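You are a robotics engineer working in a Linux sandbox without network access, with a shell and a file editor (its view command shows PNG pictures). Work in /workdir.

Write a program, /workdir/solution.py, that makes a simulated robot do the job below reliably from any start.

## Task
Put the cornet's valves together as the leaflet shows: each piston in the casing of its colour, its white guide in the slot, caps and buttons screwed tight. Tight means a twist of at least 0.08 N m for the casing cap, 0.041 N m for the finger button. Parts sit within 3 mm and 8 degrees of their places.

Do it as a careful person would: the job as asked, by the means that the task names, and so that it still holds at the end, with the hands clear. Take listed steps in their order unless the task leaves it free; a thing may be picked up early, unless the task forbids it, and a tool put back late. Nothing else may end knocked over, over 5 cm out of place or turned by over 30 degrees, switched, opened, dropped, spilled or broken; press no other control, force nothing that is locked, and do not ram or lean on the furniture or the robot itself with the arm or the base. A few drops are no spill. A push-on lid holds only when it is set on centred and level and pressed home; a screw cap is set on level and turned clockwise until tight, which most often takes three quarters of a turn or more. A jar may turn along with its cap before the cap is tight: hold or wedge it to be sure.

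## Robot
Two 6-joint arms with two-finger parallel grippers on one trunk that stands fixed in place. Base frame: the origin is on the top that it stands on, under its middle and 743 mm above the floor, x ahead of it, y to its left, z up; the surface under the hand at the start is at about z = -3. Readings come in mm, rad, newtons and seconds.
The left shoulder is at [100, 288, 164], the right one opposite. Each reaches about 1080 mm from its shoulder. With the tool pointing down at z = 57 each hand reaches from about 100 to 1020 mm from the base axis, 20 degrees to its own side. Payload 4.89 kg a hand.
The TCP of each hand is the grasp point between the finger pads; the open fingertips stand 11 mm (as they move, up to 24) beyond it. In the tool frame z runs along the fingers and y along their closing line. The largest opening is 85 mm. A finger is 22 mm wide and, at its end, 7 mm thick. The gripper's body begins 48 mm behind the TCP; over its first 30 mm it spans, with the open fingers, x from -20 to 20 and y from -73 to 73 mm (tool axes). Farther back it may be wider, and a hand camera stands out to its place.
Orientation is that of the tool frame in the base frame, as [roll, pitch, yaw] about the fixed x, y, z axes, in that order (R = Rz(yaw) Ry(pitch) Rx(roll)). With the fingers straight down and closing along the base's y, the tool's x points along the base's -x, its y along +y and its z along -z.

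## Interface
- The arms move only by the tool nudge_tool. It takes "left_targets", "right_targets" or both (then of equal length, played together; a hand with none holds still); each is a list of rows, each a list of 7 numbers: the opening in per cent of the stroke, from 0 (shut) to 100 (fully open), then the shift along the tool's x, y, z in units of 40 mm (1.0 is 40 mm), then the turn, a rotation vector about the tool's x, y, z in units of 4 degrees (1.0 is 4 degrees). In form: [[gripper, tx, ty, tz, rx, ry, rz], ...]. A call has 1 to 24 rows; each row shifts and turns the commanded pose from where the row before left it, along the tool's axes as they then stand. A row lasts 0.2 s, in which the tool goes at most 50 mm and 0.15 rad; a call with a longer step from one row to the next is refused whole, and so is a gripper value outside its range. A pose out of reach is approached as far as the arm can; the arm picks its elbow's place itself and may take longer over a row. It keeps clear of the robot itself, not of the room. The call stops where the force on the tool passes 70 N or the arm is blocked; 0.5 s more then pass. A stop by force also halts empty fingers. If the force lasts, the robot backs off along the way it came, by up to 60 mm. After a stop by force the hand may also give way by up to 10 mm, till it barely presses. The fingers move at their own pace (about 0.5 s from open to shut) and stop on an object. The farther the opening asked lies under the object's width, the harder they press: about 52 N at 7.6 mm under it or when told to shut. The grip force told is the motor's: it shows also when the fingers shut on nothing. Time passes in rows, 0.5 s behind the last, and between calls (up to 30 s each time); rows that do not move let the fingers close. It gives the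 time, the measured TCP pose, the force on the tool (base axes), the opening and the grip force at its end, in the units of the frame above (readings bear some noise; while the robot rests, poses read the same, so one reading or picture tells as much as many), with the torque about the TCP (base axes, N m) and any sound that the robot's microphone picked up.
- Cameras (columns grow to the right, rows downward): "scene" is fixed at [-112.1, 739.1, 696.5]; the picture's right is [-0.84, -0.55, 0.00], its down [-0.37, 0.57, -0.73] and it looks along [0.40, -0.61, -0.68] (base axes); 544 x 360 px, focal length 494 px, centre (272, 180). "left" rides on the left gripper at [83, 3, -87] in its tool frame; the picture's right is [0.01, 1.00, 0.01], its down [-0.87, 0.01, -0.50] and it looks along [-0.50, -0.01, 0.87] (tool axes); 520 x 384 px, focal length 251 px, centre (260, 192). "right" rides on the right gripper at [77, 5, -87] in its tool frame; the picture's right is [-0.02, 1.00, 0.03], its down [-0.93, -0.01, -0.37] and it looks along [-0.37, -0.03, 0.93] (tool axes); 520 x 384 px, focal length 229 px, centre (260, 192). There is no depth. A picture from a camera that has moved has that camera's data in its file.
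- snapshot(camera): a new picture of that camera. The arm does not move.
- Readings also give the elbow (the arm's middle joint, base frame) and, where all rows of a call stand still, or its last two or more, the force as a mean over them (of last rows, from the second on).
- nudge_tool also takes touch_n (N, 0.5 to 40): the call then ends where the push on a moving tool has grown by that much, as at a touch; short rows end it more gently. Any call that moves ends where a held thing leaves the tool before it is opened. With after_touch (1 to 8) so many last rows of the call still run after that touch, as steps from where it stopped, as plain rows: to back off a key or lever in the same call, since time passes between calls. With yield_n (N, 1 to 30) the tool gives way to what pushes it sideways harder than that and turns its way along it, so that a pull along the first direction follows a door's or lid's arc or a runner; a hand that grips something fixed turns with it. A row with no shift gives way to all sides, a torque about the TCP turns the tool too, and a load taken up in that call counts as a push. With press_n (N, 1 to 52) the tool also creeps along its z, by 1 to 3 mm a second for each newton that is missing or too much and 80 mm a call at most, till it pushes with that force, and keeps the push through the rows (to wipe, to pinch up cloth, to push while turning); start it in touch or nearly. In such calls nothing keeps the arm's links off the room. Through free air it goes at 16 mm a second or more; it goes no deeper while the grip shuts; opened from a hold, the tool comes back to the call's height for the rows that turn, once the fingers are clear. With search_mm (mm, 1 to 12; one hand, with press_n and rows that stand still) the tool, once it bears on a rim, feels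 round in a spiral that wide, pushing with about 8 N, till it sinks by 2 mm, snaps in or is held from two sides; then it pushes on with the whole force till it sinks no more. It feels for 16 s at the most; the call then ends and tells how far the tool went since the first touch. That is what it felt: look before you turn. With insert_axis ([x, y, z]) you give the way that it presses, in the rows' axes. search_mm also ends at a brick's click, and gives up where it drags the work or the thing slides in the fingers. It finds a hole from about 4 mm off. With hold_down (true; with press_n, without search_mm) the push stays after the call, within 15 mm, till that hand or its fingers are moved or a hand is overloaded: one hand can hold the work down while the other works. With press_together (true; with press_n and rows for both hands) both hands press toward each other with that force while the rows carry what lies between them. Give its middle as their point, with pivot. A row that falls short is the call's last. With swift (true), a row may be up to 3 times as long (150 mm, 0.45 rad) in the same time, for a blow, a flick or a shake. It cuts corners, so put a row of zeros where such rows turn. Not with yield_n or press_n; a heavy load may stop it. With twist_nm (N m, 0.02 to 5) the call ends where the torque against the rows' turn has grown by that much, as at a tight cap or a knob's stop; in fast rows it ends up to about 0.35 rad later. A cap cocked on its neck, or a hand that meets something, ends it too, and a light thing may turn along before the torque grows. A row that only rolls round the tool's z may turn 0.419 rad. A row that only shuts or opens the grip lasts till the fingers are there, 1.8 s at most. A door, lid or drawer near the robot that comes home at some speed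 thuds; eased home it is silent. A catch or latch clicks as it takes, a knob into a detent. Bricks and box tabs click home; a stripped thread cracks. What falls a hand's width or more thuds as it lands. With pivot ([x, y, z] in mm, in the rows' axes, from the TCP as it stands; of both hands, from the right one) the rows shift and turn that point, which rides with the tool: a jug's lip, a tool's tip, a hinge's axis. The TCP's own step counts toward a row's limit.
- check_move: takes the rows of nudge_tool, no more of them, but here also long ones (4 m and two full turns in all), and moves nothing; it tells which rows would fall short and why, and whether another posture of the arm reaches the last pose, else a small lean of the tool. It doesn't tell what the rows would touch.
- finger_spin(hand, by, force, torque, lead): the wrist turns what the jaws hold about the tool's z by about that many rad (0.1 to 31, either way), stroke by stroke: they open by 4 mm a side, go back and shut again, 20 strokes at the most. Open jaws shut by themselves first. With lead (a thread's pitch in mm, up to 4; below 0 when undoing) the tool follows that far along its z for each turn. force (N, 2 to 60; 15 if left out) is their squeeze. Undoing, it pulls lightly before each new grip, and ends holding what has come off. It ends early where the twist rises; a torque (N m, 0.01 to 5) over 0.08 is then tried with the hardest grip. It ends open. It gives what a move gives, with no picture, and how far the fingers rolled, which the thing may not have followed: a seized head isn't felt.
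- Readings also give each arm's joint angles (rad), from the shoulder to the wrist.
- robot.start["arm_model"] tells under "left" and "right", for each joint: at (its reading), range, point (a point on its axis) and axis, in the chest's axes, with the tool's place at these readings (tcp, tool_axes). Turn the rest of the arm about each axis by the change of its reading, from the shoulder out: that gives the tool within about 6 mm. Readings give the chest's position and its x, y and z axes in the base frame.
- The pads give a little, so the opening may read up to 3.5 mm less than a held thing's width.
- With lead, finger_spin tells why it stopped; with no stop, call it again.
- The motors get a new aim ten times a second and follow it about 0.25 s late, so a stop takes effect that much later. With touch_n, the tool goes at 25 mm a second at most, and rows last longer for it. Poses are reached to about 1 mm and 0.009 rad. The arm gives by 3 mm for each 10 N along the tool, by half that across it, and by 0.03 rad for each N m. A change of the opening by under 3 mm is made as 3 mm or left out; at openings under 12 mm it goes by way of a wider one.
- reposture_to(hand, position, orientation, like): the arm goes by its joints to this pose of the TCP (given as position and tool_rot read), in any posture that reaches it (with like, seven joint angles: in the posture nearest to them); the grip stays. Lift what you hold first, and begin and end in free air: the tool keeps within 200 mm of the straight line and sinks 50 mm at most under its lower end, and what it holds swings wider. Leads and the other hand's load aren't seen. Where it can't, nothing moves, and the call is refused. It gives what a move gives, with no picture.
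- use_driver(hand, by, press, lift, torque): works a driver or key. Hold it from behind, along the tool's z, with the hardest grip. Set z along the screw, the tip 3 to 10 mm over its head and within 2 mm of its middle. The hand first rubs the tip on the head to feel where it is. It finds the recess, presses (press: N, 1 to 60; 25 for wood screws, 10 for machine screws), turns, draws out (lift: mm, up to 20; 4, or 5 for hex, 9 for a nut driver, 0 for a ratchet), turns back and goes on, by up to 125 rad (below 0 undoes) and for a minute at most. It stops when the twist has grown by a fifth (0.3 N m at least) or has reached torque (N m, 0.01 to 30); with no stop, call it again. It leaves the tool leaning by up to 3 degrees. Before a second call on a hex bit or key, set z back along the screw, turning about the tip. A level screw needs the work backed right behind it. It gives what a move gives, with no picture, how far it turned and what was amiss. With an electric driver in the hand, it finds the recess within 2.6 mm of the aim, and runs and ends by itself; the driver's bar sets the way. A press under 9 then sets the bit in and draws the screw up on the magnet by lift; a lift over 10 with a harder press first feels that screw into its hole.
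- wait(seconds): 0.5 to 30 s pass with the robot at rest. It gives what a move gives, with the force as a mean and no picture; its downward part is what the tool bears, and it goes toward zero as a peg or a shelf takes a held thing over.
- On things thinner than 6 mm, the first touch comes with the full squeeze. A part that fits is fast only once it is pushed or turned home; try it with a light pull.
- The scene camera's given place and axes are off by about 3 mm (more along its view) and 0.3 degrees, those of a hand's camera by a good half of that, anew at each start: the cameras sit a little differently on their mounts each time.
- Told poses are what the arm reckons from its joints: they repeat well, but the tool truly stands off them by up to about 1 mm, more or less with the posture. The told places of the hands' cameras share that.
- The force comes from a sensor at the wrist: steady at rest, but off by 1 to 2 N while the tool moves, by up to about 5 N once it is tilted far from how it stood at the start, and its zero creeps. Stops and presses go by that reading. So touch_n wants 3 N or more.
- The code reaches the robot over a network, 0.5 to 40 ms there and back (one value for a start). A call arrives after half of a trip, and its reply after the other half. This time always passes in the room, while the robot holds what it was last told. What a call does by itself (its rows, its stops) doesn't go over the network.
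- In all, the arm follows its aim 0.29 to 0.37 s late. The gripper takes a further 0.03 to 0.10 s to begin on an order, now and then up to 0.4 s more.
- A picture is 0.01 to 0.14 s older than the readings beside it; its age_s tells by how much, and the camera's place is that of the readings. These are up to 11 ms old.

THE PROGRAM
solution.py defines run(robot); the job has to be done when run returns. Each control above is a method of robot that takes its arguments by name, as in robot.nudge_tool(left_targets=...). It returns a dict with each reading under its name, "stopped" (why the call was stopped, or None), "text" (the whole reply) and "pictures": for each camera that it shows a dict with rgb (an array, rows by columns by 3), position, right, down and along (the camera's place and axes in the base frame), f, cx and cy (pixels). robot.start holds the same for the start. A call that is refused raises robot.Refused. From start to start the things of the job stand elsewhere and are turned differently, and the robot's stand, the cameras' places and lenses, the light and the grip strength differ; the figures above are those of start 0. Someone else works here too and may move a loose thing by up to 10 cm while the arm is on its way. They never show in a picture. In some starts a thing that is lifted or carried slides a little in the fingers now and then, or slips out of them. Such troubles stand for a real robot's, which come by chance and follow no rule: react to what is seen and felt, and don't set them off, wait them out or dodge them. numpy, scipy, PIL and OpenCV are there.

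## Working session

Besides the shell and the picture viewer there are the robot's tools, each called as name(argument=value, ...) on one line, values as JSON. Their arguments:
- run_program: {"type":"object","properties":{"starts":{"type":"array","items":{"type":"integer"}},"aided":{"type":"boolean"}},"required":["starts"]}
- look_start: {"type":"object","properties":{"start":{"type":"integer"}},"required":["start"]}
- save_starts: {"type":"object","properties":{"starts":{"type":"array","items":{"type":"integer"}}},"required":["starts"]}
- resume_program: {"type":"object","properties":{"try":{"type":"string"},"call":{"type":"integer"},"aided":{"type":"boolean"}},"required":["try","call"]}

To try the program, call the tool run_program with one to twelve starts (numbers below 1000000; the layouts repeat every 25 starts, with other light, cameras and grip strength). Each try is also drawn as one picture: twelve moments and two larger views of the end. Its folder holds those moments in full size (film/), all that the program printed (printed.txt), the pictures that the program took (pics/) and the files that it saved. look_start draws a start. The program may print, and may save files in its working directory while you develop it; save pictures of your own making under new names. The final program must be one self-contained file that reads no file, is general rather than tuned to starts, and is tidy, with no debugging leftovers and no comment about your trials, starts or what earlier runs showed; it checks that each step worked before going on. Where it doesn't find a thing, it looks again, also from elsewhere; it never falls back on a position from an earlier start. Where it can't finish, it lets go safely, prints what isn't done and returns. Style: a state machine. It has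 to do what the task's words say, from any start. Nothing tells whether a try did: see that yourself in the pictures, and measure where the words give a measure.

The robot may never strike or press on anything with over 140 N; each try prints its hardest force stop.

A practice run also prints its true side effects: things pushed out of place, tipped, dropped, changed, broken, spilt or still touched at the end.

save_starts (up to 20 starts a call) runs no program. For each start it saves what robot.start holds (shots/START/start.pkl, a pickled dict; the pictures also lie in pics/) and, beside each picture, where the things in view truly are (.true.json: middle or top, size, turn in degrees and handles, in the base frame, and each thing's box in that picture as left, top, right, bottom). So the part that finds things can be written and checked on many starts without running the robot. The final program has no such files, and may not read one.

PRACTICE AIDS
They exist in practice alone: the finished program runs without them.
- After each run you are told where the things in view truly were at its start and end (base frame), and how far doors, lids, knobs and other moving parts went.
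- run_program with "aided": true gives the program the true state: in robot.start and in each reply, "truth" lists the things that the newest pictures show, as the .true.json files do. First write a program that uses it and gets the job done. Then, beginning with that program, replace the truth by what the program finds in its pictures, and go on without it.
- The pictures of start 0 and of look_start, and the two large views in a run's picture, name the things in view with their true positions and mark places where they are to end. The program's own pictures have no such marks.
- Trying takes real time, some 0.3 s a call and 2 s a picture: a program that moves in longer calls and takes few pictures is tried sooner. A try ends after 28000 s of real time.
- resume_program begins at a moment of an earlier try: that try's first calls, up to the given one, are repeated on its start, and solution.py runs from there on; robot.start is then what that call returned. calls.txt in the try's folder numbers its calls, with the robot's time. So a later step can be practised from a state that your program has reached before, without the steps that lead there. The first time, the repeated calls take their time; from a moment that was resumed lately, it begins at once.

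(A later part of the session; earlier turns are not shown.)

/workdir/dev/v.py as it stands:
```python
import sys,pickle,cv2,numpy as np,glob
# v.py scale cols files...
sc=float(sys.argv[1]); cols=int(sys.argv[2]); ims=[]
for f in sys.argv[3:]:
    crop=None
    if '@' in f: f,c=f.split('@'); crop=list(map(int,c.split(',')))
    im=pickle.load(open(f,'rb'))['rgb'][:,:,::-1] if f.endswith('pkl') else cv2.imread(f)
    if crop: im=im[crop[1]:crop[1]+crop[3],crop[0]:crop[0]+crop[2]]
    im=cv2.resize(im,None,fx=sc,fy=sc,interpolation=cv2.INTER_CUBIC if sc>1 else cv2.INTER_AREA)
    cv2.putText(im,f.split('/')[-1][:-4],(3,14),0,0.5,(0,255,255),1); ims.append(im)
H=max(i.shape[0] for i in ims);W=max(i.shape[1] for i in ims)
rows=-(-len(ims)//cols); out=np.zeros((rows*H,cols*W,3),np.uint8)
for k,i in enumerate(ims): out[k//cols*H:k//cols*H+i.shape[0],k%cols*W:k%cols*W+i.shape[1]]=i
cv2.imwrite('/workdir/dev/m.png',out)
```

View /workdir/dev/m.png

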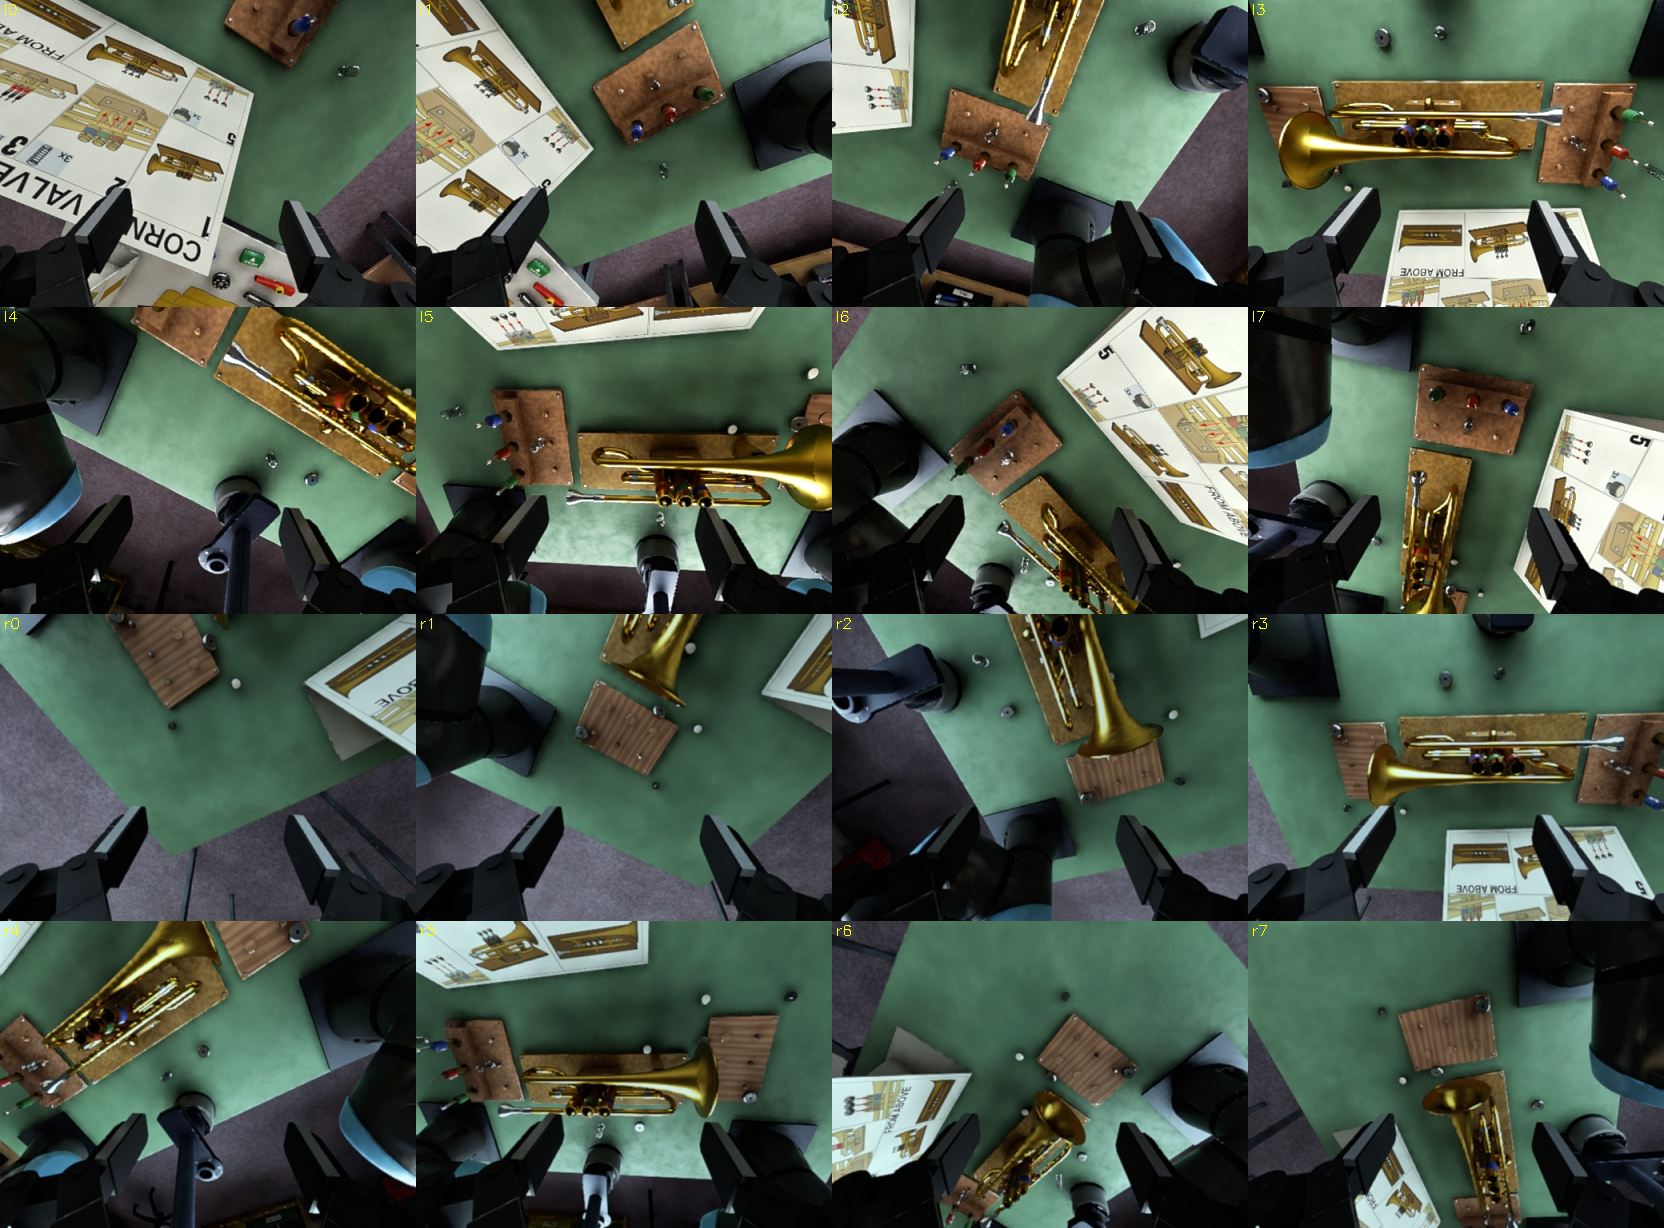

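run_program(starts=[12,13,14,15,16,17,18,19,20,21,22,23], aided=true)

```text
start 12: the program ran to its end; ended at 48 s after 41 calls; force stops 0; side effects: none; picture: runs/008_start12/film.png
truly, at the start (base frame, mm): valve spring middle [384.0, 113.0, 11.0], turned -9.0 degrees; red piston middle [183.0, 286.0, 53.0], turned -51.0 degrees; valve spring middle [343.0, 142.0, 11.0], turned -39.0 degrees; green piston middle [239.0, 291.0, 53.0], turned -136.0 degrees; valve spring middle [364.0, -104.0, 11.0], turned 155.0 degrees; blue piston middle [296.0, 294.0, 53.0], turned -66.0 degrees; casing cap middle [379.0, -194.0, -2.0], turned 12.0 degrees; casing cap middle [112.0, -133.0, -2.0], turned 133.0 degrees; finger button middle [155.0, -236.0, 0.0], turned -166.0 degrees; casing cap middle [51.0, -240.0, -2.0], turned 150.0 degrees; leaflet middle [551.0, -24.0, 126.0], turned -76.0 degrees
truly, at the end (base frame, mm): valve spring middle [384.0, 113.0, 11.0], turned -9.0 degrees; red piston middle [183.0, 286.0, 53.0], turned -51.0 degrees; valve spring middle [343.0, 142.0, 11.0], turned -39.0 degrees; green piston middle [239.0, 291.0, 53.0], turned -136.0 degrees; valve spring middle [364.0, -104.0, 11.0], turned 155.0 degrees; blue piston middle [296.0, 294.0, 53.0], turned -66.0 degrees; casing cap middle [379.0, -194.0, -2.0], turned 12.0 degrees; casing cap middle [112.0, -133.0, -2.0], turned 133.0 degrees; finger button middle [155.0, -236.0, 0.0], turned -166.0 degrees; casing cap middle [51.0, -240.0, -2.0], turned 150.0 degrees; leaflet middle [551.0, -24.0, 126.0], turned -76.0 degrees

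start 13: the program ran to its end; ended at 49 s after 41 calls; force stops 0; side effects: none; picture: runs/008_start13/film.png
truly, at the start (base frame, mm): red piston middle [358.0, 342.0, 51.0], turned -58.0 degrees; green piston middle [302.0, 346.0, 51.0], turned -143.0 degrees; blue piston middle [248.0, 348.0, 51.0], turned -73.0 degrees; casing cap middle [198.0, -266.0, 6.0], turned 70.0 degrees; casing cap middle [386.0, -180.0, -2.0], turned -9.0 degrees; casing cap middle [103.0, -113.0, -2.0], turned 104.0 degrees; finger button middle [137.0, -266.0, 0.0], turned 58.0 degrees; leaflet middle [560.0, 144.0, 125.0], turned -88.0 degrees
truly, at the end (base frame, mm): valve spring middle [115.0, 66.0, 11.0], turned -85.0 degrees; red piston middle [358.0, 342.0, 51.0], turned -58.0 degrees; green piston middle [302.0, 346.0, 51.0], turned -143.0 degrees; valve spring middle [157.0, 345.0, 11.0], turned -23.0 degrees; blue piston middle [248.0, 348.0, 51.0], turned -73.0 degrees; casing cap middle [198.0, -266.0, 6.0], turned 70.0 degrees; finger button middle [160.0, 57.0, 0.0], turned 101.0 degrees; casing cap middle [386.0, -180.0, -2.0], turned -9.0 degrees; finger button middle [163.0, -40.0, 0.0], turned -14.0 degrees; casing cap middle [103.0, -113.0, -2.0], turned 104.0 degrees; finger button middle [137.0, -266.0, 0.0], turned 58.0 degrees; leaflet middle [560.0, 144.0, 125.0], turned -88.0 degrees

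start 14: the program ran to its end; ended at 50 s after 41 calls; force stops 0; side effects: none; picture: runs/008_start14/film.png
truly, at the start (base frame, mm): valve spring middle [386.0, 157.0, 10.0], turned 163.0 degrees; red piston middle [250.0, 283.0, 50.0], turned -52.0 degrees; valve spring middle [130.0, 26.0, 10.0], turned -167.0 degrees; green piston middle [304.0, 288.0, 50.0], turned -137.0 degrees; blue piston middle [196.0, 280.0, 50.0], turned -67.0 degrees; finger button middle [163.0, -262.0, -1.0], turned -133.0 degrees; casing cap middle [313.0, -237.0, 2.0], turned -95.0 degrees; casing cap middle [404.0, -8.0, -3.0], turned -124.0 degrees; finger button middle [362.0, -275.0, 7.0], turned 20.0 degrees; leaflet middle [574.0, -6.0, 125.0], turned -83.0 degrees; pick tin middle [769.0, 511.0, 1.0], turned -42.0 degrees; earplug case middle [851.0, 405.0, 3.0], turned -129.0 degrees; pitchpipe middle [867.0, 519.0, 1.0], turned -128.0 degrees
truly, at the end (base frame, mm): valve spring middle [386.0, 157.0, 10.0], turned 163.0 degrees; red piston middle [250.0, 283.0, 50.0], turned -52.0 degrees; valve spring middle [130.0, 26.0, 10.0], turned -167.0 degrees; green piston middle [304.0, 288.0, 50.0], turned -137.0 degrees; valve spring middle [330.0, 55.0, 10.0], turned 28.0 degrees; blue piston middle [196.0, 280.0, 50.0], turned -67.0 degrees; casing cap middle [345.0, -47.0, -3.0], turned -33.0 degrees; finger button middle [163.0, -262.0, -1.0], turned -133.0 degrees; casing cap middle [313.0, -237.0, 2.0], turned -95.0 degrees; finger button middle [334.0, -111.0, -1.0], turned -149.0 degrees; casing cap middle [404.0, -8.0, -3.0], turned -124.0 degrees; finger button middle [362.0, -275.0, 7.0], turned 20.0 degrees; leaflet middle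 [574.0, -6.0, 125.0], turned -83.0 degrees

start 15: the program ran to its end; ended at 49 s after 41 calls; force stops 0; side effects: none; picture: runs/008_start15/film.png
truly, at the start (base frame, mm): valve spring middle [361.0, 33.0, 7.0], turned -90.0 degrees; red piston middle [201.0, 260.0, 45.0], turned -50.0 degrees; valve spring middle [404.0, 340.0, 7.0], turned 118.0 degrees; green piston middle [251.0, 265.0, 45.0], turned -135.0 degrees; blue piston middle [303.0, 269.0, 45.0], turned -65.0 degrees; casing cap middle [439.0, -75.0, -5.0], turned -117.0 degrees; casing cap middle [144.0, -121.0, -5.0], turned -89.0 degrees; casing cap middle [387.0, -173.0, -5.0], turned 172.0 degrees; leaflet middle [579.0, -29.0, 123.0], turned -88.0 degrees
truly, at the end (base frame, mm): valve spring middle [361.0, 33.0, 7.0], turned -90.0 degrees; red piston middle [201.0, 260.0, 45.0], turned -50.0 degrees; valve spring middle [404.0, 340.0, 7.0], turned 118.0 degrees; green piston middle [251.0, 265.0, 45.0], turned -135.0 degrees; blue piston middle [303.0, 269.0, 45.0], turned -65.0 degrees; casing cap middle [439.0, -75.0, -5.0], turned -117.0 degrees; finger button middle [353.0, -271.0, 5.0], turned 16.0 degrees; casing cap middle [144.0, -121.0, -5.0], turned -89.0 degrees; finger button middle [172.0, -286.0, -3.0], turned -9.0 degrees; casing cap middle [387.0, -173.0, -5.0], turned 172.0 degrees; finger button middle [149.0, -148.0, -3.0], turned 171.0 degrees; leaflet middle [579.0, -29.0, 123.0], turned -88.0 degrees

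start 16: the program ran to its end; ended at 48 s after 41 calls; force stops 0; side effects: none; picture: runs/008_start16/film.png
truly, at the start (base frame, mm): valve spring middle [328.0, -40.0, 18.0], turned -84.0 degrees; red piston middle [250.0, 250.0, 60.0], turned -61.0 degrees; valve spring middle [83.0, 284.0, 18.0], turned 20.0 degrees; green piston middle [306.0, 245.0, 60.0], turned -146.0 degrees; valve spring middle [92.0, -48.0, 18.0], turned 153.0 degrees; blue piston middle [363.0, 238.0, 60.0], turned -76.0 degrees; casing cap middle [358.0, -106.0, 5.0], turned 1.0 degrees; finger button middle [280.0, -275.0, 7.0], turned -82.0 degrees; casing cap middle [385.0, -236.0, 5.0], turned 107.0 degrees; finger button middle [190.0, -337.0, 15.0], turned 124.0 degrees; casing cap middle [390.0, -16.0, 5.0], turned 112.0 degrees; leaflet middle [566.0, -63.0, 132.0], turned -97.0 degrees
truly, at the end (base frame, mm): valve spring middle [328.0, -40.0, 18.0], turned -84.0 degrees; red piston middle [250.0, 250.0, 60.0], turned -61.0 degrees; valve spring middle [83.0, 284.0, 18.0], turned 20.0 degrees; green piston middle [306.0, 245.0, 60.0], turned -146.0 degrees; valve spring middle [92.0, -48.0, 18.0], turned 153.0 degrees; blue piston middle [363.0, 238.0, 60.0], turned -76.0 degrees; casing cap middle [358.0, -106.0, 5.0], turned 1.0 degrees; finger button middle [280.0, -275.0, 7.0], turned -82.0 degrees; casing cap middle [385.0, -236.0, 5.0], turned 107.0 degrees; casing cap middle [390.0, -16.0, 5.0], turned 112.0 degrees; finger button middle [146.0, -231.0, 7.0], turned 16.0 degrees; leaflet middle [566.0, -63.0, 132.0], turned -97.0 degrees

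start 17: the program ran to its end; ended at 50 s after 41 calls; force stops 0; side effects: none; picture: runs/008_start17/film.png
truly, at the start (base frame, mm): valve spring middle [166.0, 236.0, 27.0], turned -179.0 degrees; red piston middle [194.0, 277.0, 62.0], turned -48.0 degrees; green piston middle [310.0, 292.0, 62.0], turned -133.0 degrees; valve spring middle [258.0, 399.0, 19.0], turned -80.0 degrees; blue piston middle [253.0, 284.0, 62.0], turned -63.0 degrees; casing cap middle [384.0, -310.0, 13.0], turned -129.0 degrees; finger button middle [127.0, -98.0, 7.0], turned -111.0 degrees; finger button middle [196.0, 57.0, 20.0], turned 146.0 degrees; casing cap middle [149.0, -79.0, 5.0], turned 41.0 degrees; finger button middle [393.0, -366.0, 15.0], turned 34.0 degrees; leaflet middle [565.0, 48.0, 132.0], turned -73.0 degrees; pick tin middle [737.0, 602.0, 8.0], turned -51.0 degrees; earplug case middle [817.0, 472.0, 10.0], turned 178.0 degrees; pitchpipe middle [859.0, 576.0, 9.0], turned -163.0 degrees; kazoo middle [775.0, 697.0, 12.0], turned -78.0 degrees; mouth organ middle [853.0, 711.0, 10.0], turned -87.0 degrees
truly, at the end (base frame, mm): valve spring middle [166.0, 236.0, 27.0], turned -179.0 degrees; red piston middle [194.0, 277.0, 62.0], turned -48.0 degrees; valve spring middle [351.0, -114.0, 19.0], turned -75.0 degrees; green piston middle [310.0, 292.0, 62.0], turned -133.0 degrees; valve spring middle [258.0, 399.0, 19.0], turned -80.0 degrees; blue piston middle [253.0, 284.0, 62.0], turned -63.0 degrees; casing cap middle [384.0, -310.0, 13.0], turned -129.0 degrees; finger button middle [196.0, 57.0, 20.0], turned 146.0 degrees; casing cap middle [149.0, -79.0, 5.0], turned 41.0 degrees; finger button middle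 [393.0, -366.0, 15.0], turned 34.0 degrees; leaflet middle [565.0, 48.0, 132.0], turned -73.0 degrees

start 18: the program ran to its end; ended at 50 s after 41 calls; force stops 0; side effects: none; picture: runs/008_start18/film.png
truly, at the start (base frame, mm): red piston middle [312.0, 279.0, 50.0], turned -59.0 degrees; valve spring middle [480.0, 314.0, 10.0], turned -177.0 degrees; green piston middle [367.0, 277.0, 50.0], turned -144.0 degrees; valve spring middle [404.0, 136.0, 10.0], turned -122.0 degrees; blue piston middle [257.0, 283.0, 50.0], turned -74.0 degrees; casing cap middle [128.0, -265.0, -3.0], turned -12.0 degrees; casing cap middle [560.0, -308.0, -3.0], turned 6.0 degrees; casing cap middle [368.0, -450.0, -3.0], turned -44.0 degrees; finger button middle [388.0, -396.0, -1.0], turned 53.0 degrees; leaflet middle [535.0, -5.0, 124.0], turned -95.0 degrees
truly, at the end (base frame, mm): valve spring middle [115.0, 294.0, 10.0], turned -110.0 degrees; red piston middle [312.0, 279.0, 50.0], turned -59.0 degrees; valve spring middle [480.0, 314.0, 10.0], turned -177.0 degrees; green piston middle [367.0, 277.0, 50.0], turned -144.0 degrees; valve spring middle [404.0, 136.0, 10.0], turned -122.0 degrees; blue piston middle [257.0, 283.0, 50.0], turned -74.0 degrees; casing cap middle [128.0, -265.0, -3.0], turned -12.0 degrees; casing cap middle [560.0, -308.0, -3.0], turned 6.0 degrees; casing cap middle [368.0, -450.0, -3.0], turned -44.0 degrees; finger button middle [388.0, -396.0, -1.0], turned 53.0 degrees; leaflet middle [535.0, -5.0, 124.0], turned -95.0 degrees

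start 19: the program ran to its end; ended at 50 s after 41 calls; force stops 0; side effects: none; picture: runs/008_start19/film.png
truly, at the start (base frame, mm): valve spring middle [224.0, 147.0, 12.0], turned 175.0 degrees; red piston middle [314.0, 254.0, 56.0], turned -56.0 degrees; valve spring middle [315.0, 332.0, 12.0], turned 159.0 degrees; green piston middle [195.0, 256.0, 56.0], turned -141.0 degrees; blue piston middle [255.0, 254.0, 56.0], turned -71.0 degrees; casing cap middle [364.0, -469.0, -2.0], turned 121.0 degrees; finger button middle [288.0, -131.0, 0.0], turned -92.0 degrees; casing cap middle [268.0, -329.0, 6.0], turned 164.0 degrees; finger button middle [361.0, -205.0, 0.0], turned -11.0 degrees; casing cap middle [359.0, -167.0, -2.0], turned -17.0 degrees; finger button middle [326.0, -80.0, 0.0], turned -106.0 degrees; leaflet middle [535.0, -68.0, 125.0], turned -99.0 degrees
truly, at the end (base frame, mm): valve spring middle [224.0, 147.0, 12.0], turned 175.0 degrees; red piston middle [314.0, 254.0, 56.0], turned -56.0 degrees; valve spring middle [315.0, 332.0, 12.0], turned 159.0 degrees; green piston middle [195.0, 256.0, 56.0], turned -141.0 degrees; valve spring middle [88.0, 168.0, 12.0], turned -21.0 degrees; blue piston middle [255.0, 254.0, 56.0], turned -71.0 degrees; casing cap middle [364.0, -469.0, -2.0], turned 121.0 degrees; finger button middle [288.0, -131.0, 0.0], turned -92.0 degrees; casing cap middle [268.0, -329.0, 6.0], turned 164.0 degrees; finger button middle [361.0, -205.0, 0.0], turned -11.0 degrees; casing cap middle [359.0, -167.0, -2.0], turned -17.0 degrees; finger button middle [326.0, -80.0, 0.0], turned -106.0 degrees; leaflet middle [535.0, -68.0, 125.0], turned -99.0 degrees

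start 20: the program ran to its end; ended at 51 s after 41 calls; force stops 0; side effects: none; picture: runs/008_start20/film.png
truly, at the start (base frame, mm): valve spring middle [411.0, 226.0, 7.0], turned -166.0 degrees; red piston middle [344.0, 329.0, 45.0], turned -61.0 degrees; valve spring middle [434.0, 342.0, 7.0], turned 51.0 degrees; green piston middle [292.0, 336.0, 45.0], turned -146.0 degrees; valve spring middle [429.0, 132.0, 7.0], turned 167.0 degrees; blue piston middle [242.0, 340.0, 45.0], turned -76.0 degrees; finger button middle [355.0, -201.0, -3.0], turned 56.0 degrees; casing cap middle [410.0, -268.0, -5.0], turned 63.0 degrees; leaflet middle [564.0, 12.0, 123.0], turned -93.0 degrees
truly, at the end (base frame, mm): valve spring middle [411.0, 226.0, 7.0], turned -166.0 degrees; red piston middle [344.0, 329.0, 45.0], turned -61.0 degrees; valve spring middle [434.0, 342.0, 7.0], turned 51.0 degrees; green piston middle [292.0, 336.0, 45.0], turned -146.0 degrees; valve spring middle [429.0, 132.0, 7.0], turned 167.0 degrees; blue piston middle [242.0, 340.0, 45.0], turned -76.0 degrees; casing cap middle [129.0, 48.0, -5.0], turned -31.0 degrees; finger button middle [355.0, -201.0, -3.0], turned 56.0 degrees; finger button middle [137.0, -146.0, -3.0], turned -149.0 degrees; casing cap middle [410.0, -268.0, -5.0], turned 63.0 degrees; leaflet middle [564.0, 12.0, 123.0], turned -93.0 degrees

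start 21: the program ran to its end; ended at 51 s after 41 calls; force stops 0; side effects: none; picture: runs/008_start21/film.png
truly, at the start (base frame, mm): red piston middle [208.0, 290.0, 53.0], turned -53.0 degrees; valve spring middle [383.0, 57.0, 11.0], turned -158.0 degrees; green piston middle [263.0, 293.0, 53.0], turned -138.0 degrees; blue piston middle [320.0, 294.0, 53.0], turned -68.0 degrees; casing cap middle [445.0, -264.0, -2.0], turned 95.0 degrees; finger button middle [347.0, -389.0, 1.0], turned -116.0 degrees; casing cap middle [331.0, 35.0, -2.0], turned -5.0 degrees; leaflet middle [525.0, 109.0, 126.0], turned -89.0 degrees
truly, at the end (base frame, mm): valve spring middle [200.0, 325.0, 19.0], turned -171.0 degrees; red piston middle [208.0, 290.0, 53.0], turned -53.0 degrees; valve spring middle [383.0, 57.0, 11.0], turned -158.0 degrees; green piston middle [263.0, 293.0, 53.0], turned -138.0 degrees; valve spring middle [225.0, 370.0, 11.0], turned -116.0 degrees; blue piston middle [320.0, 294.0, 53.0], turned -68.0 degrees; casing cap middle [126.0, -288.0, -2.0], turned 97.0 degrees; casing cap middle [445.0, -264.0, -2.0], turned 95.0 degrees; finger button middle [347.0, -389.0, 1.0], turned -116.0 degrees; casing cap middle [331.0, 35.0, -2.0], turned -5.0 degrees; leaflet middle [525.0, 109.0, 126.0], turned -89.0 degrees

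start 22: the program ran to its end; ended at 49 s after 41 calls; force stops 0; side effects: none; picture: runs/008_start22/film.png
truly, at the start (base frame, mm): red piston middle [248.0, 275.0, 58.0], turned -58.0 degrees; valve spring middle [324.0, 365.0, 16.0], turned -133.0 degrees; green piston middle [304.0, 273.0, 58.0], turned -143.0 degrees; valve spring middle [330.0, 96.0, 16.0], turned 119.0 degrees; blue piston middle [192.0, 278.0, 58.0], turned -73.0 degrees; finger button middle [361.0, -280.0, 5.0], turned -31.0 degrees; casing cap middle [304.0, 10.0, 3.0], turned 54.0 degrees; leaflet middle [479.0, 23.0, 131.0], turned -100.0 degrees
truly, at the end (base frame, mm): valve spring middle [272.0, 140.0, 16.0], turned -49.0 degrees; red piston middle [248.0, 275.0, 58.0], turned -58.0 degrees; valve spring middle [324.0, 365.0, 16.0], turned -133.0 degrees; green piston middle [304.0, 273.0, 58.0], turned -143.0 degrees; valve spring middle [330.0, 96.0, 16.0], turned 119.0 degrees; blue piston middle [192.0, 278.0, 58.0], turned -73.0 degrees; casing cap middle [319.0, -268.0, 8.0], turned -167.0 degrees; finger button middle [361.0, -280.0, 5.0], turned -31.0 degrees; casing cap middle [304.0, 10.0, 3.0], turned 54.0 degrees; leaflet middle [479.0, 23.0, 131.0], turned -100.0 degrees

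start 23: the program ran to its end; ended at 49 s after 41 calls; force stops 0; side effects: none; picture: runs/008_start23/film.png
truly, at the start (base frame, mm): valve spring middle [125.0, 92.0, 9.0], turned -103.0 degrees; red piston middle [372.0, 359.0, 50.0], turned -59.0 degrees; valve spring middle [163.0, 175.0, 9.0], turned 11.0 degrees; green piston middle [318.0, 364.0, 50.0], turned -144.0 degrees; valve spring middle [258.0, 458.0, 9.0], turned 48.0 degrees; blue piston middle [264.0, 367.0, 50.0], turned -74.0 degrees; casing cap middle [156.0, -142.0, -3.0], turned -143.0 degrees; casing cap middle [483.0, -311.0, -3.0], turned -90.0 degrees; finger button middle [290.0, -264.0, 8.0], turned 78.0 degrees; casing cap middle [124.0, -3.0, -3.0], turned 163.0 degrees; finger button middle [358.0, 31.0, -1.0], turned -47.0 degrees; leaflet middle [556.0, 65.0, 124.0], turned -102.0 degrees; earplug case middle [900.0, 400.0, 1.0], turned -166.0 degrees
truly, at the end (base frame, mm): valve spring middle [125.0, 92.0, 9.0], turned -103.0 degrees; red piston middle [372.0, 359.0, 50.0], turned -59.0 degrees; valve spring middle [163.0, 175.0, 9.0], turned 11.0 degrees; green piston middle [318.0, 364.0, 50.0], turned -144.0 degrees; valve spring middle [258.0, 458.0, 9.0], turned 48.0 degrees; blue piston middle [264.0, 367.0, 50.0], turned -74.0 degrees; casing cap middle [156.0, -142.0, -3.0], turned -143.0 degrees; finger button middle [125.0, -230.0, -1.0], turned -121.0 degrees; casing cap middle [483.0, -311.0, -3.0], turned -90.0 degrees; casing cap middle [124.0, -3.0, -3.0], turned 163.0 degrees; finger button middle [358.0, 31.0, -1.0], turned -47.0 degrees; leaflet middle [556.0, 65.0, 124.0], turned -102.0 degrees
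```

run_program(starts=[24,28], aided=true)

```text
start 24: the program ran to its end; ended at 50 s after 41 calls; force stops 0; side effects: none; picture: runs/009_start24/film.png
truly, at the start (base frame, mm): red piston middle [249.0, 343.0, 52.0], turned -54.0 degrees; green piston middle [194.0, 342.0, 52.0], turned -139.0 degrees; valve spring middle [394.0, 300.0, 11.0], turned 148.0 degrees; blue piston middle [305.0, 345.0, 52.0], turned -69.0 degrees; casing cap middle [418.0, -185.0, -2.0], turned -81.0 degrees; casing cap middle [397.0, -46.0, -2.0], turned 52.0 degrees; finger button middle [333.0, -346.0, 0.0], turned -69.0 degrees; casing cap middle [188.0, -184.0, 3.0], turned 137.0 degrees; finger button middle [152.0, -242.0, 0.0], turned 61.0 degrees; leaflet middle [556.0, 24.0, 126.0], turned -84.0 degrees
truly, at the end (base frame, mm): valve spring middle [340.0, -36.0, 11.0], turned 55.0 degrees; red piston middle [249.0, 343.0, 52.0], turned -54.0 degrees; valve spring middle [218.0, 399.0, 0.0], turned -167.0 degrees; green piston middle [194.0, 342.0, 52.0], turned -139.0 degrees; valve spring middle [394.0, 300.0, 11.0], turned 148.0 degrees; blue piston middle [305.0, 345.0, 52.0], turned -69.0 degrees; casing cap middle [418.0, -185.0, -2.0], turned -81.0 degrees; finger button middle [233.0, -52.0, 12.0], turned 13.0 degrees; casing cap middle [397.0, -46.0, -2.0], turned 52.0 degrees; finger button middle [333.0, -346.0, 0.0], turned -69.0 degrees; casing cap middle [188.0, -184.0, 3.0], turned 137.0 degrees; finger button middle [152.0, -242.0, 0.0], turned 61.0 degrees; leaflet middle [556.0, 24.0, 126.0], turned -84.0 degrees

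start 28: the program ran to its end; ended at 50 s after 41 calls; force stops 0; side effects: none; picture: runs/009_start28/film.png
truly, at the start (base frame, mm): red piston middle [259.0, 393.0, 59.0], turned -60.0 degrees; blue piston middle [318.0, 389.0, 59.0], turned -75.0 degrees; casing cap middle [164.0, -335.0, 2.0], turned -86.0 degrees; casing cap middle [196.0, -193.0, 10.0], turned -98.0 degrees; casing cap middle [60.0, -246.0, 2.0], turned 66.0 degrees; leaflet middle [437.0, -8.0, 129.0], turned -91.0 degrees
truly, at the end (base frame, mm): valve spring middle [69.0, 182.0, 15.0], turned -41.0 degrees; red piston middle [259.0, 393.0, 59.0], turned -60.0 degrees; valve spring middle [295.0, 99.0, 15.0], turned 136.0 degrees; green piston middle [200.0, 399.0, 59.0], turned -145.0 degrees; blue piston middle [318.0, 389.0, 59.0], turned -75.0 degrees; casing cap middle [164.0, -335.0, 2.0], turned -86.0 degrees; casing cap middle [196.0, -193.0, 10.0], turned -98.0 degrees; finger button middle [316.0, -257.0, 5.0], turned 92.0 degrees; casing cap middle [60.0, -246.0, 2.0], turned 66.0 degrees; finger button middle [278.0, -4.0, 4.0], turned 23.0 degrees; leaflet middle [437.0, -8.0, 129.0], turned -91.0 degrees
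```

```bash
cd /workdir; cat > dev/data.py <<'E'
import pickle,glob,json,numpy as np,os
def rdir(s): return (glob.glob(f'/workdir/runs/007_start{s}')+glob.glob(f'/workdir/runs/008_start{s}'))[0]
def pics(s):
    return {os.path.basename(f)[:-4]:pickle.load(open(f,'rb')) for f in sorted(glob.glob(rdir(s)+'/*.pkl'))}
def truth(s):
    th={}
    for c in ['scene','left','right']:
        for t in json.load(open(f'/workdir/shots/{s%25}/pics/000_{c}.true.json'))['things']:
            if s<25: th[(t['name'],tuple(t['centre']))]=t
    for p in pics(s).values():
        for t in p['truth']: th[(t['name'],tuple(t['centre']))]=t
    return [th[k] for k in sorted(th)]
if __name__=='__main__':
    for s in list(range(25))+[28]:
        T=truth(s); o=f'{s}:'
        for n in('valve spring','casing cap','finger button'):
            o+=' | '+n.split()[1][0].upper()+' '+' '.join('(%d,%d,%d)'%(*t['centre'][:2],t['foot_top_z'][0])+('T%d'%t['tilt'] if t['tilt'] else '') for t in T if t['name']==n)
        print(o)
E
python3 dev/data.py; cat runs/007*/printed.txt runs/008*/printed.txt | sort | uniq -c
```

```text
0: | S (288,321,6) (365,354,6) (381,183,-3) | C (91,96,-3) (299,188,-3) (345,101,-3) | B (90,-99,-3) (168,-165,5) (345,-57,-3)
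1: | S (141,-39,-6) (171,16,-6) (347,-32,-6) | C (150,-127,-6) (195,-252,2) (269,-392,-6) | B (245,-301,2) (255,-251,2) (421,-281,-6)
2: | S (240,339,-1) (291,-43,-1) (327,83,-1) | C (88,-69,-1) (380,53,-1) (487,-402,-1) | B (146,-167,-2)T90 (318,-346,7) (373,-427,-1)
3: | S (69,182,-4) (167,496,-4) (295,99,-4) | C (60,-246,-4) (164,-335,-4) (196,-193,4) | B (69,-146,-4) (263,24,-6)T90 (317,-257,-7)T90
4: | S (93,-3,-2) (140,3,-2) (322,151,-2) | C (164,-157,-2) (345,-334,-2) (385,-146,-2) | B (137,-251,-2) (338,-115,-2) (375,-80,-2)
5: | S (116,4,-8) (283,263,0) (335,426,-8) | C (124,-97,-8) (230,-339,0) (348,-218,-10)T25 | B (332,-104,-8) (432,-207,-8) (438,-362,-8)T180
6: | S (331,147,-10) (372,429,-10) (392,35,-10) | C (224,-189,-2) (305,-37,-10) (374,-93,-10) | B (99,-113,-10) (165,-139,-10) (331,-90,-10)
7: | S (41,221,-5) (384,14,-5) (480,222,-5) | C (268,-386,-5) (298,-264,3) (391,-123,-5) | B (154,-277,-5) (245,-220,3) (379,-47,-5)
8: | S (305,113,-10) (319,-20,-10) (479,228,-10) | C (53,-133,-10) (106,-43,-10) (267,-307,-2) | B (136,-175,-10) (214,-316,-2) (400,-435,-10)
9: | S (122,84,-7) (346,114,-7) (370,443,-7) | C (81,-63,-7) (146,-338,-7) (321,-388,-7) | B (284,-201,0)T90 (304,38,-7) (380,-116,-7)
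10: | S (51,283,-8) (112,44,-8) (123,165,-8) | C (271,-310,0) (281,-420,-8) (531,-334,-8) | B (307,-392,-8) (318,-35,-8) (349,-248,0)
11: | S (25,257,-2) (111,71,-2) (362,41,-2) | C (6,-215,-2) (149,-295,6) (350,-292,-2) | B (63,-291,-2) (223,-293,6) (263,-199,6)
12: | S (343,142,-7) (364,-104,-7) (384,113,-7) | C (51,-240,-7) (112,-133,-7) (379,-194,-7) | B (155,-236,-7)T180 (307,-325,1) (319,-420,-7)
13: | S (115,66,-7) (157,345,-7) (258,474,-7) | C (103,-113,-7) (198,-266,1) (386,-180,-7) | B (137,-266,-7) (160,57,-7) (163,-40,-7)
14: | S (130,26,-8) (330,55,-8) (386,157,-8) | C (313,-237,-9)T24 (345,-47,-8) (404,-8,-8) | B (163,-262,-8)T180 (334,-111,-8) (362,-275,0)
15: | S (106,-30,-10) (361,33,-10) (404,340,-10) | C (144,-121,-10) (387,-173,-10) (439,-75,-10) | B (149,-148,-10)T180 (172,-286,-10) (353,-271,-2)
16: | S (83,284,0) (92,-48,0) (328,-40,0) | C (358,-106,0) (385,-236,0) (390,-16,0) | B (146,-231,0) (190,-337,8) (280,-275,0)
17: | S (166,236,8) (258,399,0) (351,-114,0) | C (77,-234,0) (149,-79,0) (384,-310,8) | B (127,-98,0) (196,57,12) (393,-366,8)
18: | S (115,294,-8) (404,136,-8) (480,314,-8) | C (128,-265,-8) (368,-450,-8) (560,-308,-8) | B (242,-294,0) (309,-316,0) (388,-396,-8)
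19: | S (88,168,-8) (224,147,-8) (315,332,-8) | C (268,-329,0) (359,-167,-8) (364,-469,-8) | B (288,-131,-8) (326,-80,-8) (361,-205,-8)
20: | S (411,226,-10) (429,132,-10) (434,342,-10) | C (129,48,-10) (186,-192,-2) (410,-268,-10) | B (137,-146,-10) (179,-312,-2) (355,-201,-10)
21: | S (200,325,1) (225,370,-7) (383,57,-7) | C (126,-288,-7) (331,35,-7) (445,-264,-7) | B (256,-210,-7)T180 (257,-401,-7) (347,-389,-7)
22: | S (272,140,-2) (324,365,-2) (330,96,-2) | C (189,-490,-2) (304,10,-2) (319,-268,-3)T25 | B (100,-202,-2) (278,-312,6) (361,-280,-2)
23: | S (125,92,-8) (163,175,-8) (258,458,-8) | C (124,-3,-8) (156,-142,-8) (483,-311,-8) | B (125,-230,-8) (290,-264,-4)T90 (358,31,-8)Traceback (most recent call last):
  File "/workdir/dev/data.py", line 15, in <module>
    T=truth(s); o=f'{s}:'
  File "/workdir/dev/data.py", line 10, in truth
    for p in pics(s).values():
             ~~~~^^^
  File "/workdir/dev/data.py", line 4, in pics
    return {os.path.basename(f)[:-4]:pickle.load(open(f,'rb')) for f in sorted(glob.glob(rdir(s)+'/*.pkl'))}
                                                                                         ~~~~^^^
  File "/workdir/dev/data.py", line 2, in rdir
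    def rdir(s): return (glob.glob(f'/workdir/runs/007_start{s}')+glob.glob(f'/workdir/runs/008_start{s}'))[0]
                        ~~~~~~~~~~~~~~~~~~~~~~~~~~~~~~~~~~~~~~~~~~~~~~~~~~~~~~~~~~~~~~~~~~~~~~~~~~~~~~~~~~~^^^
IndexError: list index out of range
```

```bash
cd /workdir; sed -i "s#glob.glob(f'/workdir/runs/007_start{s}')+glob.glob(f'/workdir/runs/008_start{s}')#glob.glob(f'/workdir/runs/00[789]_start{s}')#" dev/data.py; python3 dev/data.py > dev/layouts.txt; tail -2 dev/layouts.txt; python3 dev/v.py 2.4 2 runs/009_start24/l3.pkl@50,40,340,200 runs/009_start24/r5.pkl@100,80,340,200 runs/008_start17/l3.pkl@50,60,340,200 runs/008_start19/l5.pkl@130,90,340,200 runs/007_start3/l5.pkl@130,110,340,200 runs/008_start21/r1.pkl@100,0,340,200
```

```text
24: | S (218,399,-10)T90 (340,-36,-7) (394,300,-7) | C (188,-184,-9)T27 (397,-46,-7) (418,-185,-7) | B (152,-242,-7) (233,-52,5) (333,-346,-7)
28: | S (69,182,-4) (167,496,-4) (295,99,-4) | C (60,-246,-4) (164,-335,-4) (196,-193,4) | B (69,-146,-4) (278,-4,-4)T180 (316,-257,-7)T90
```

View /workdir/dev/m.png

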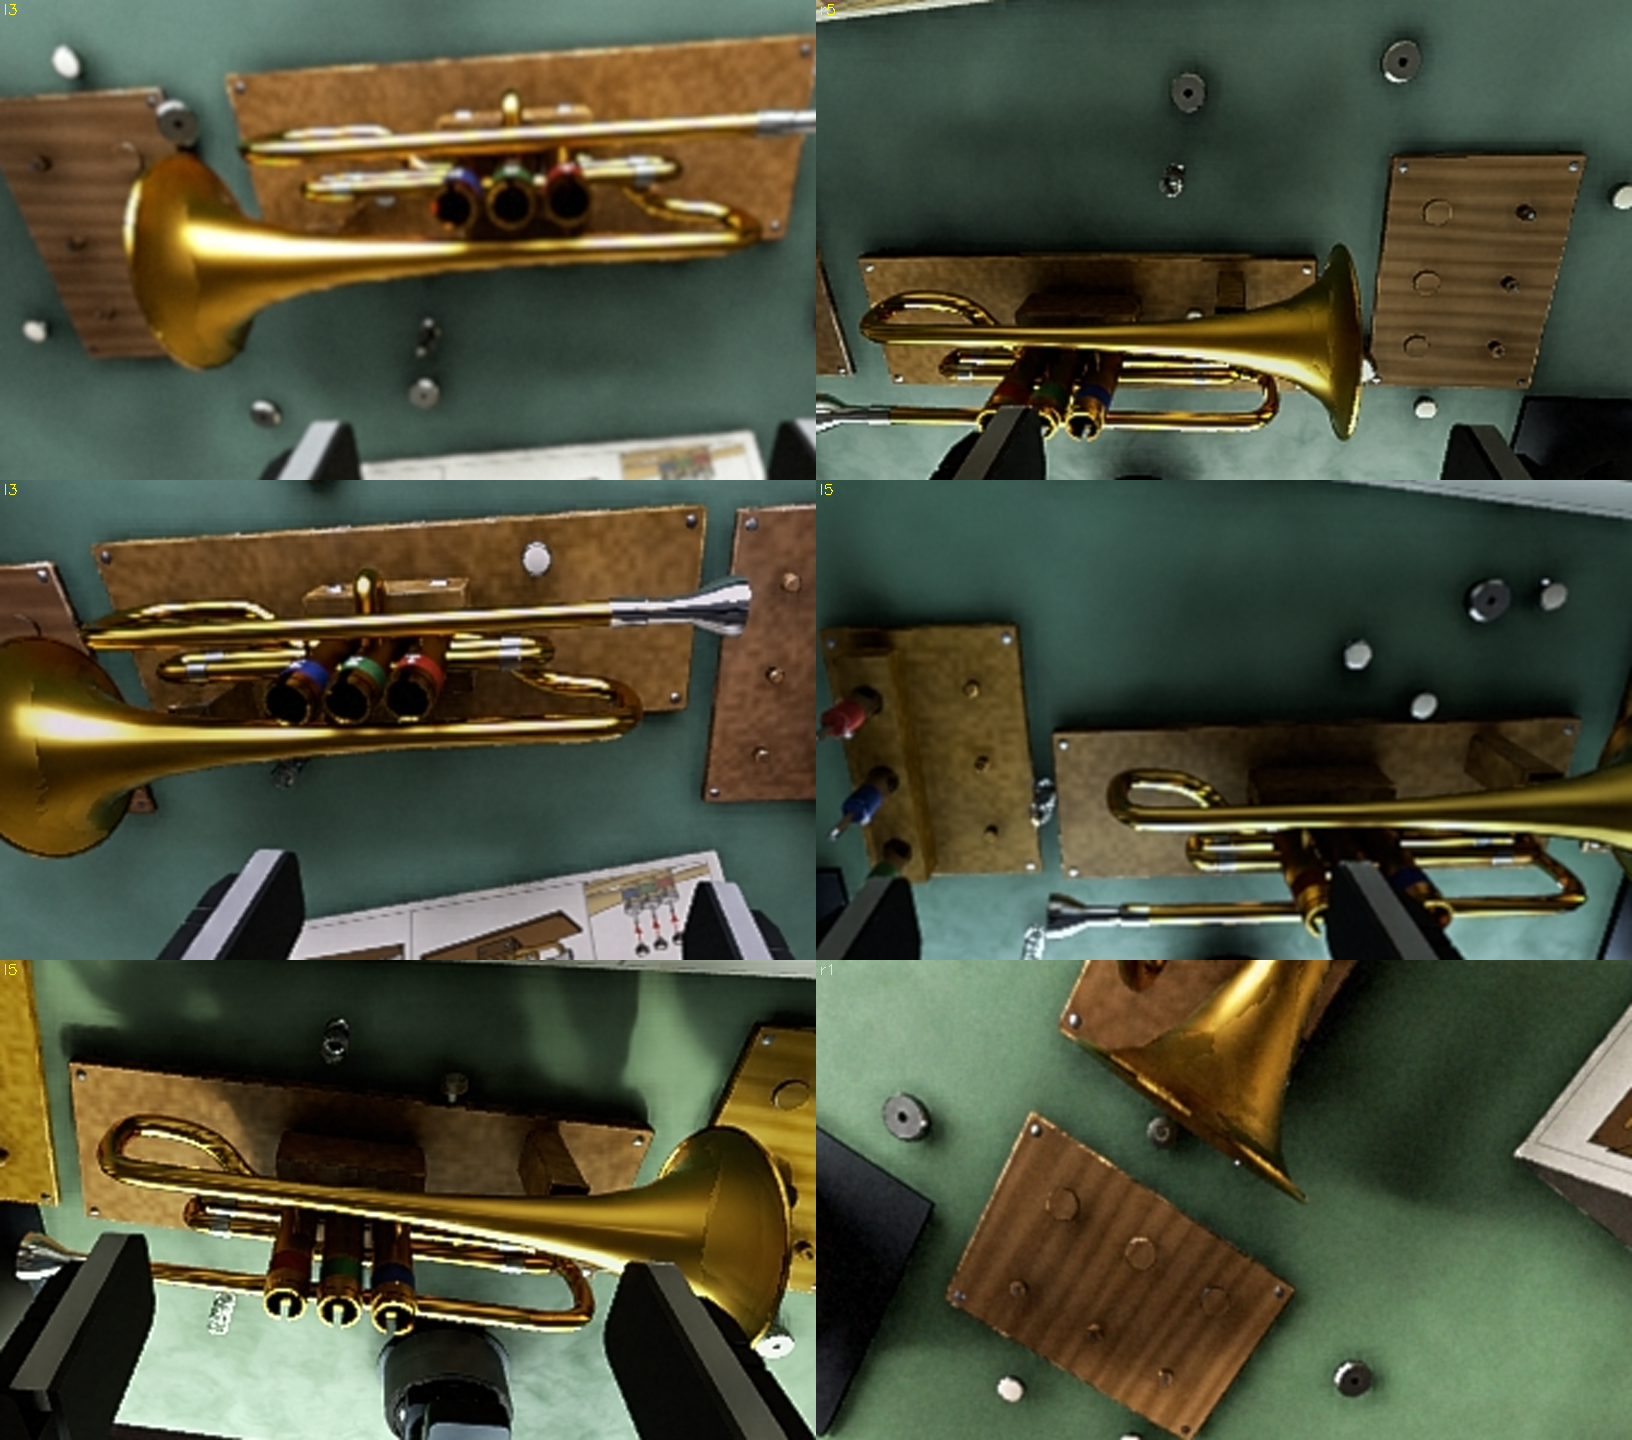

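```bash
cd /workdir
cat > dev/geo.py <<'E'
import numpy as np, cv2, pickle
def L(f): return pickle.load(open(f,'rb'))
def A(p): return np.array([p['right'],p['down'],p['along']])
def proj(p,X):
    c=(np.asarray(X,float)-p['position'])@A(p).T
    return c[...,:2]/np.maximum(c[...,2:],1)*p['f']+[p['cx']-.5,p['cy']-.5]
def ray(p,uv):
    d=np.array([(uv[0]-p['cx']+.5)/p['f'],(uv[1]-p['cy']+.5)/p['f'],1])@A(p); return d/np.linalg.norm(d)
def tri(obs):
    M=np.zeros((3,3));b=np.zeros(3)
    for p,uv in obs:
        d=ray(p,uv);Q=np.eye(3)-np.outer(d,d);M+=Q;b+=Q@p['position']
    X=np.linalg.solve(M,b); return X,[np.round(proj(p,X)-uv,1).tolist() for p,uv in obs]
def onz(p,uv,z):
    d=ray(p,uv); return p['position']+d*(z-p['position'][2])/d[2]
def ortho(p,O,eu,ev,ur,vr,res,grid=10,gamma=0.7):
    u=np.arange(ur[0],ur[1],res);v=np.arange(vr[1],vr[0],-res)
    X=np.asarray(O)+u[None,:,None]*np.asarray(eu)+v[:,None,None]*np.asarray(ev)
    m=proj(p,X).astype(np.float32)
    im=cv2.remap(np.ascontiguousarray(p['rgb'][:,:,::-1]),m[...,0],m[...,1],cv2.INTER_CUBIC)
    im=(255*(im/255.)**gamma).astype(np.uint8)
    if grid:
        o=im.copy()
        for a in np.arange(np.ceil(ur[0]/grid)*grid,ur[1],grid):
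            x=int(round((a-ur[0])/res)); cv2.line(o,(x,0),(x,9999),(255,255,0) if a%(5*grid) else (0,0,255))
        for a in np.arange(np.ceil(vr[0]/grid)*grid,vr[1],grid):
            y=int(round((vr[1]-a)/res)); cv2.line(o,(0,y),(9999,y),(255,255,0) if a%(5*grid) else (0,0,255))
        im=cv2.addWeighted(im,0.75,o,0.25,0)
        for a in np.arange(np.ceil(ur[0]/grid/2)*grid*2,ur[1],2*grid): cv2.putText(im,'%d'%a,(int((a-ur[0])/res)-8,10),0,0.35,(255,255,255))
        for a in np.arange(np.ceil(vr[0]/grid/2)*grid*2,vr[1],2*grid): cv2.putText(im,'%d'%a,(0,int((vr[1]-a)/res)+4),0,0.35,(255,255,255))
    return im
E
cat > dev/t.py <<'E'
from geo import *
r='/workdir/runs/005_start0/'
c1,c2,c3=[L(r+k+'.pkl') for k in('c1','c2','c3')]
print(tri([(c1,(259.1,154.3)),(c2,(254.3,45)),(c3,(257.1,177.7))]))
print(tri([(c1,(313.1,159.5)),(c2,(319.5,51.5)),(c3,(316.3,181.7))]))
print(tri([(c1,(365.5,164.7)),(c3,(375.5,185.7))]))
E
cd dev; python3 t.py; cd ..; python3 dev/v.py 1.6 2 runs/007_start0/{r3,r5,l2,l7}.pkl
```

```text
(array([191.19157801,  70.24012307, 142.00623791]), [[-0.2, -0.5], [1.1, 0.4], [-0.8, 0.3]])
(array([194.50539827,  99.32095326, 141.94575861]), [[0.4, -0.5], [0.1, 0.4], [-0.5, 0.2]])
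(array([197.95275141, 128.36057482, 141.69137342]), [[2.0, -0.4], [-2.2, -0.0]])
```

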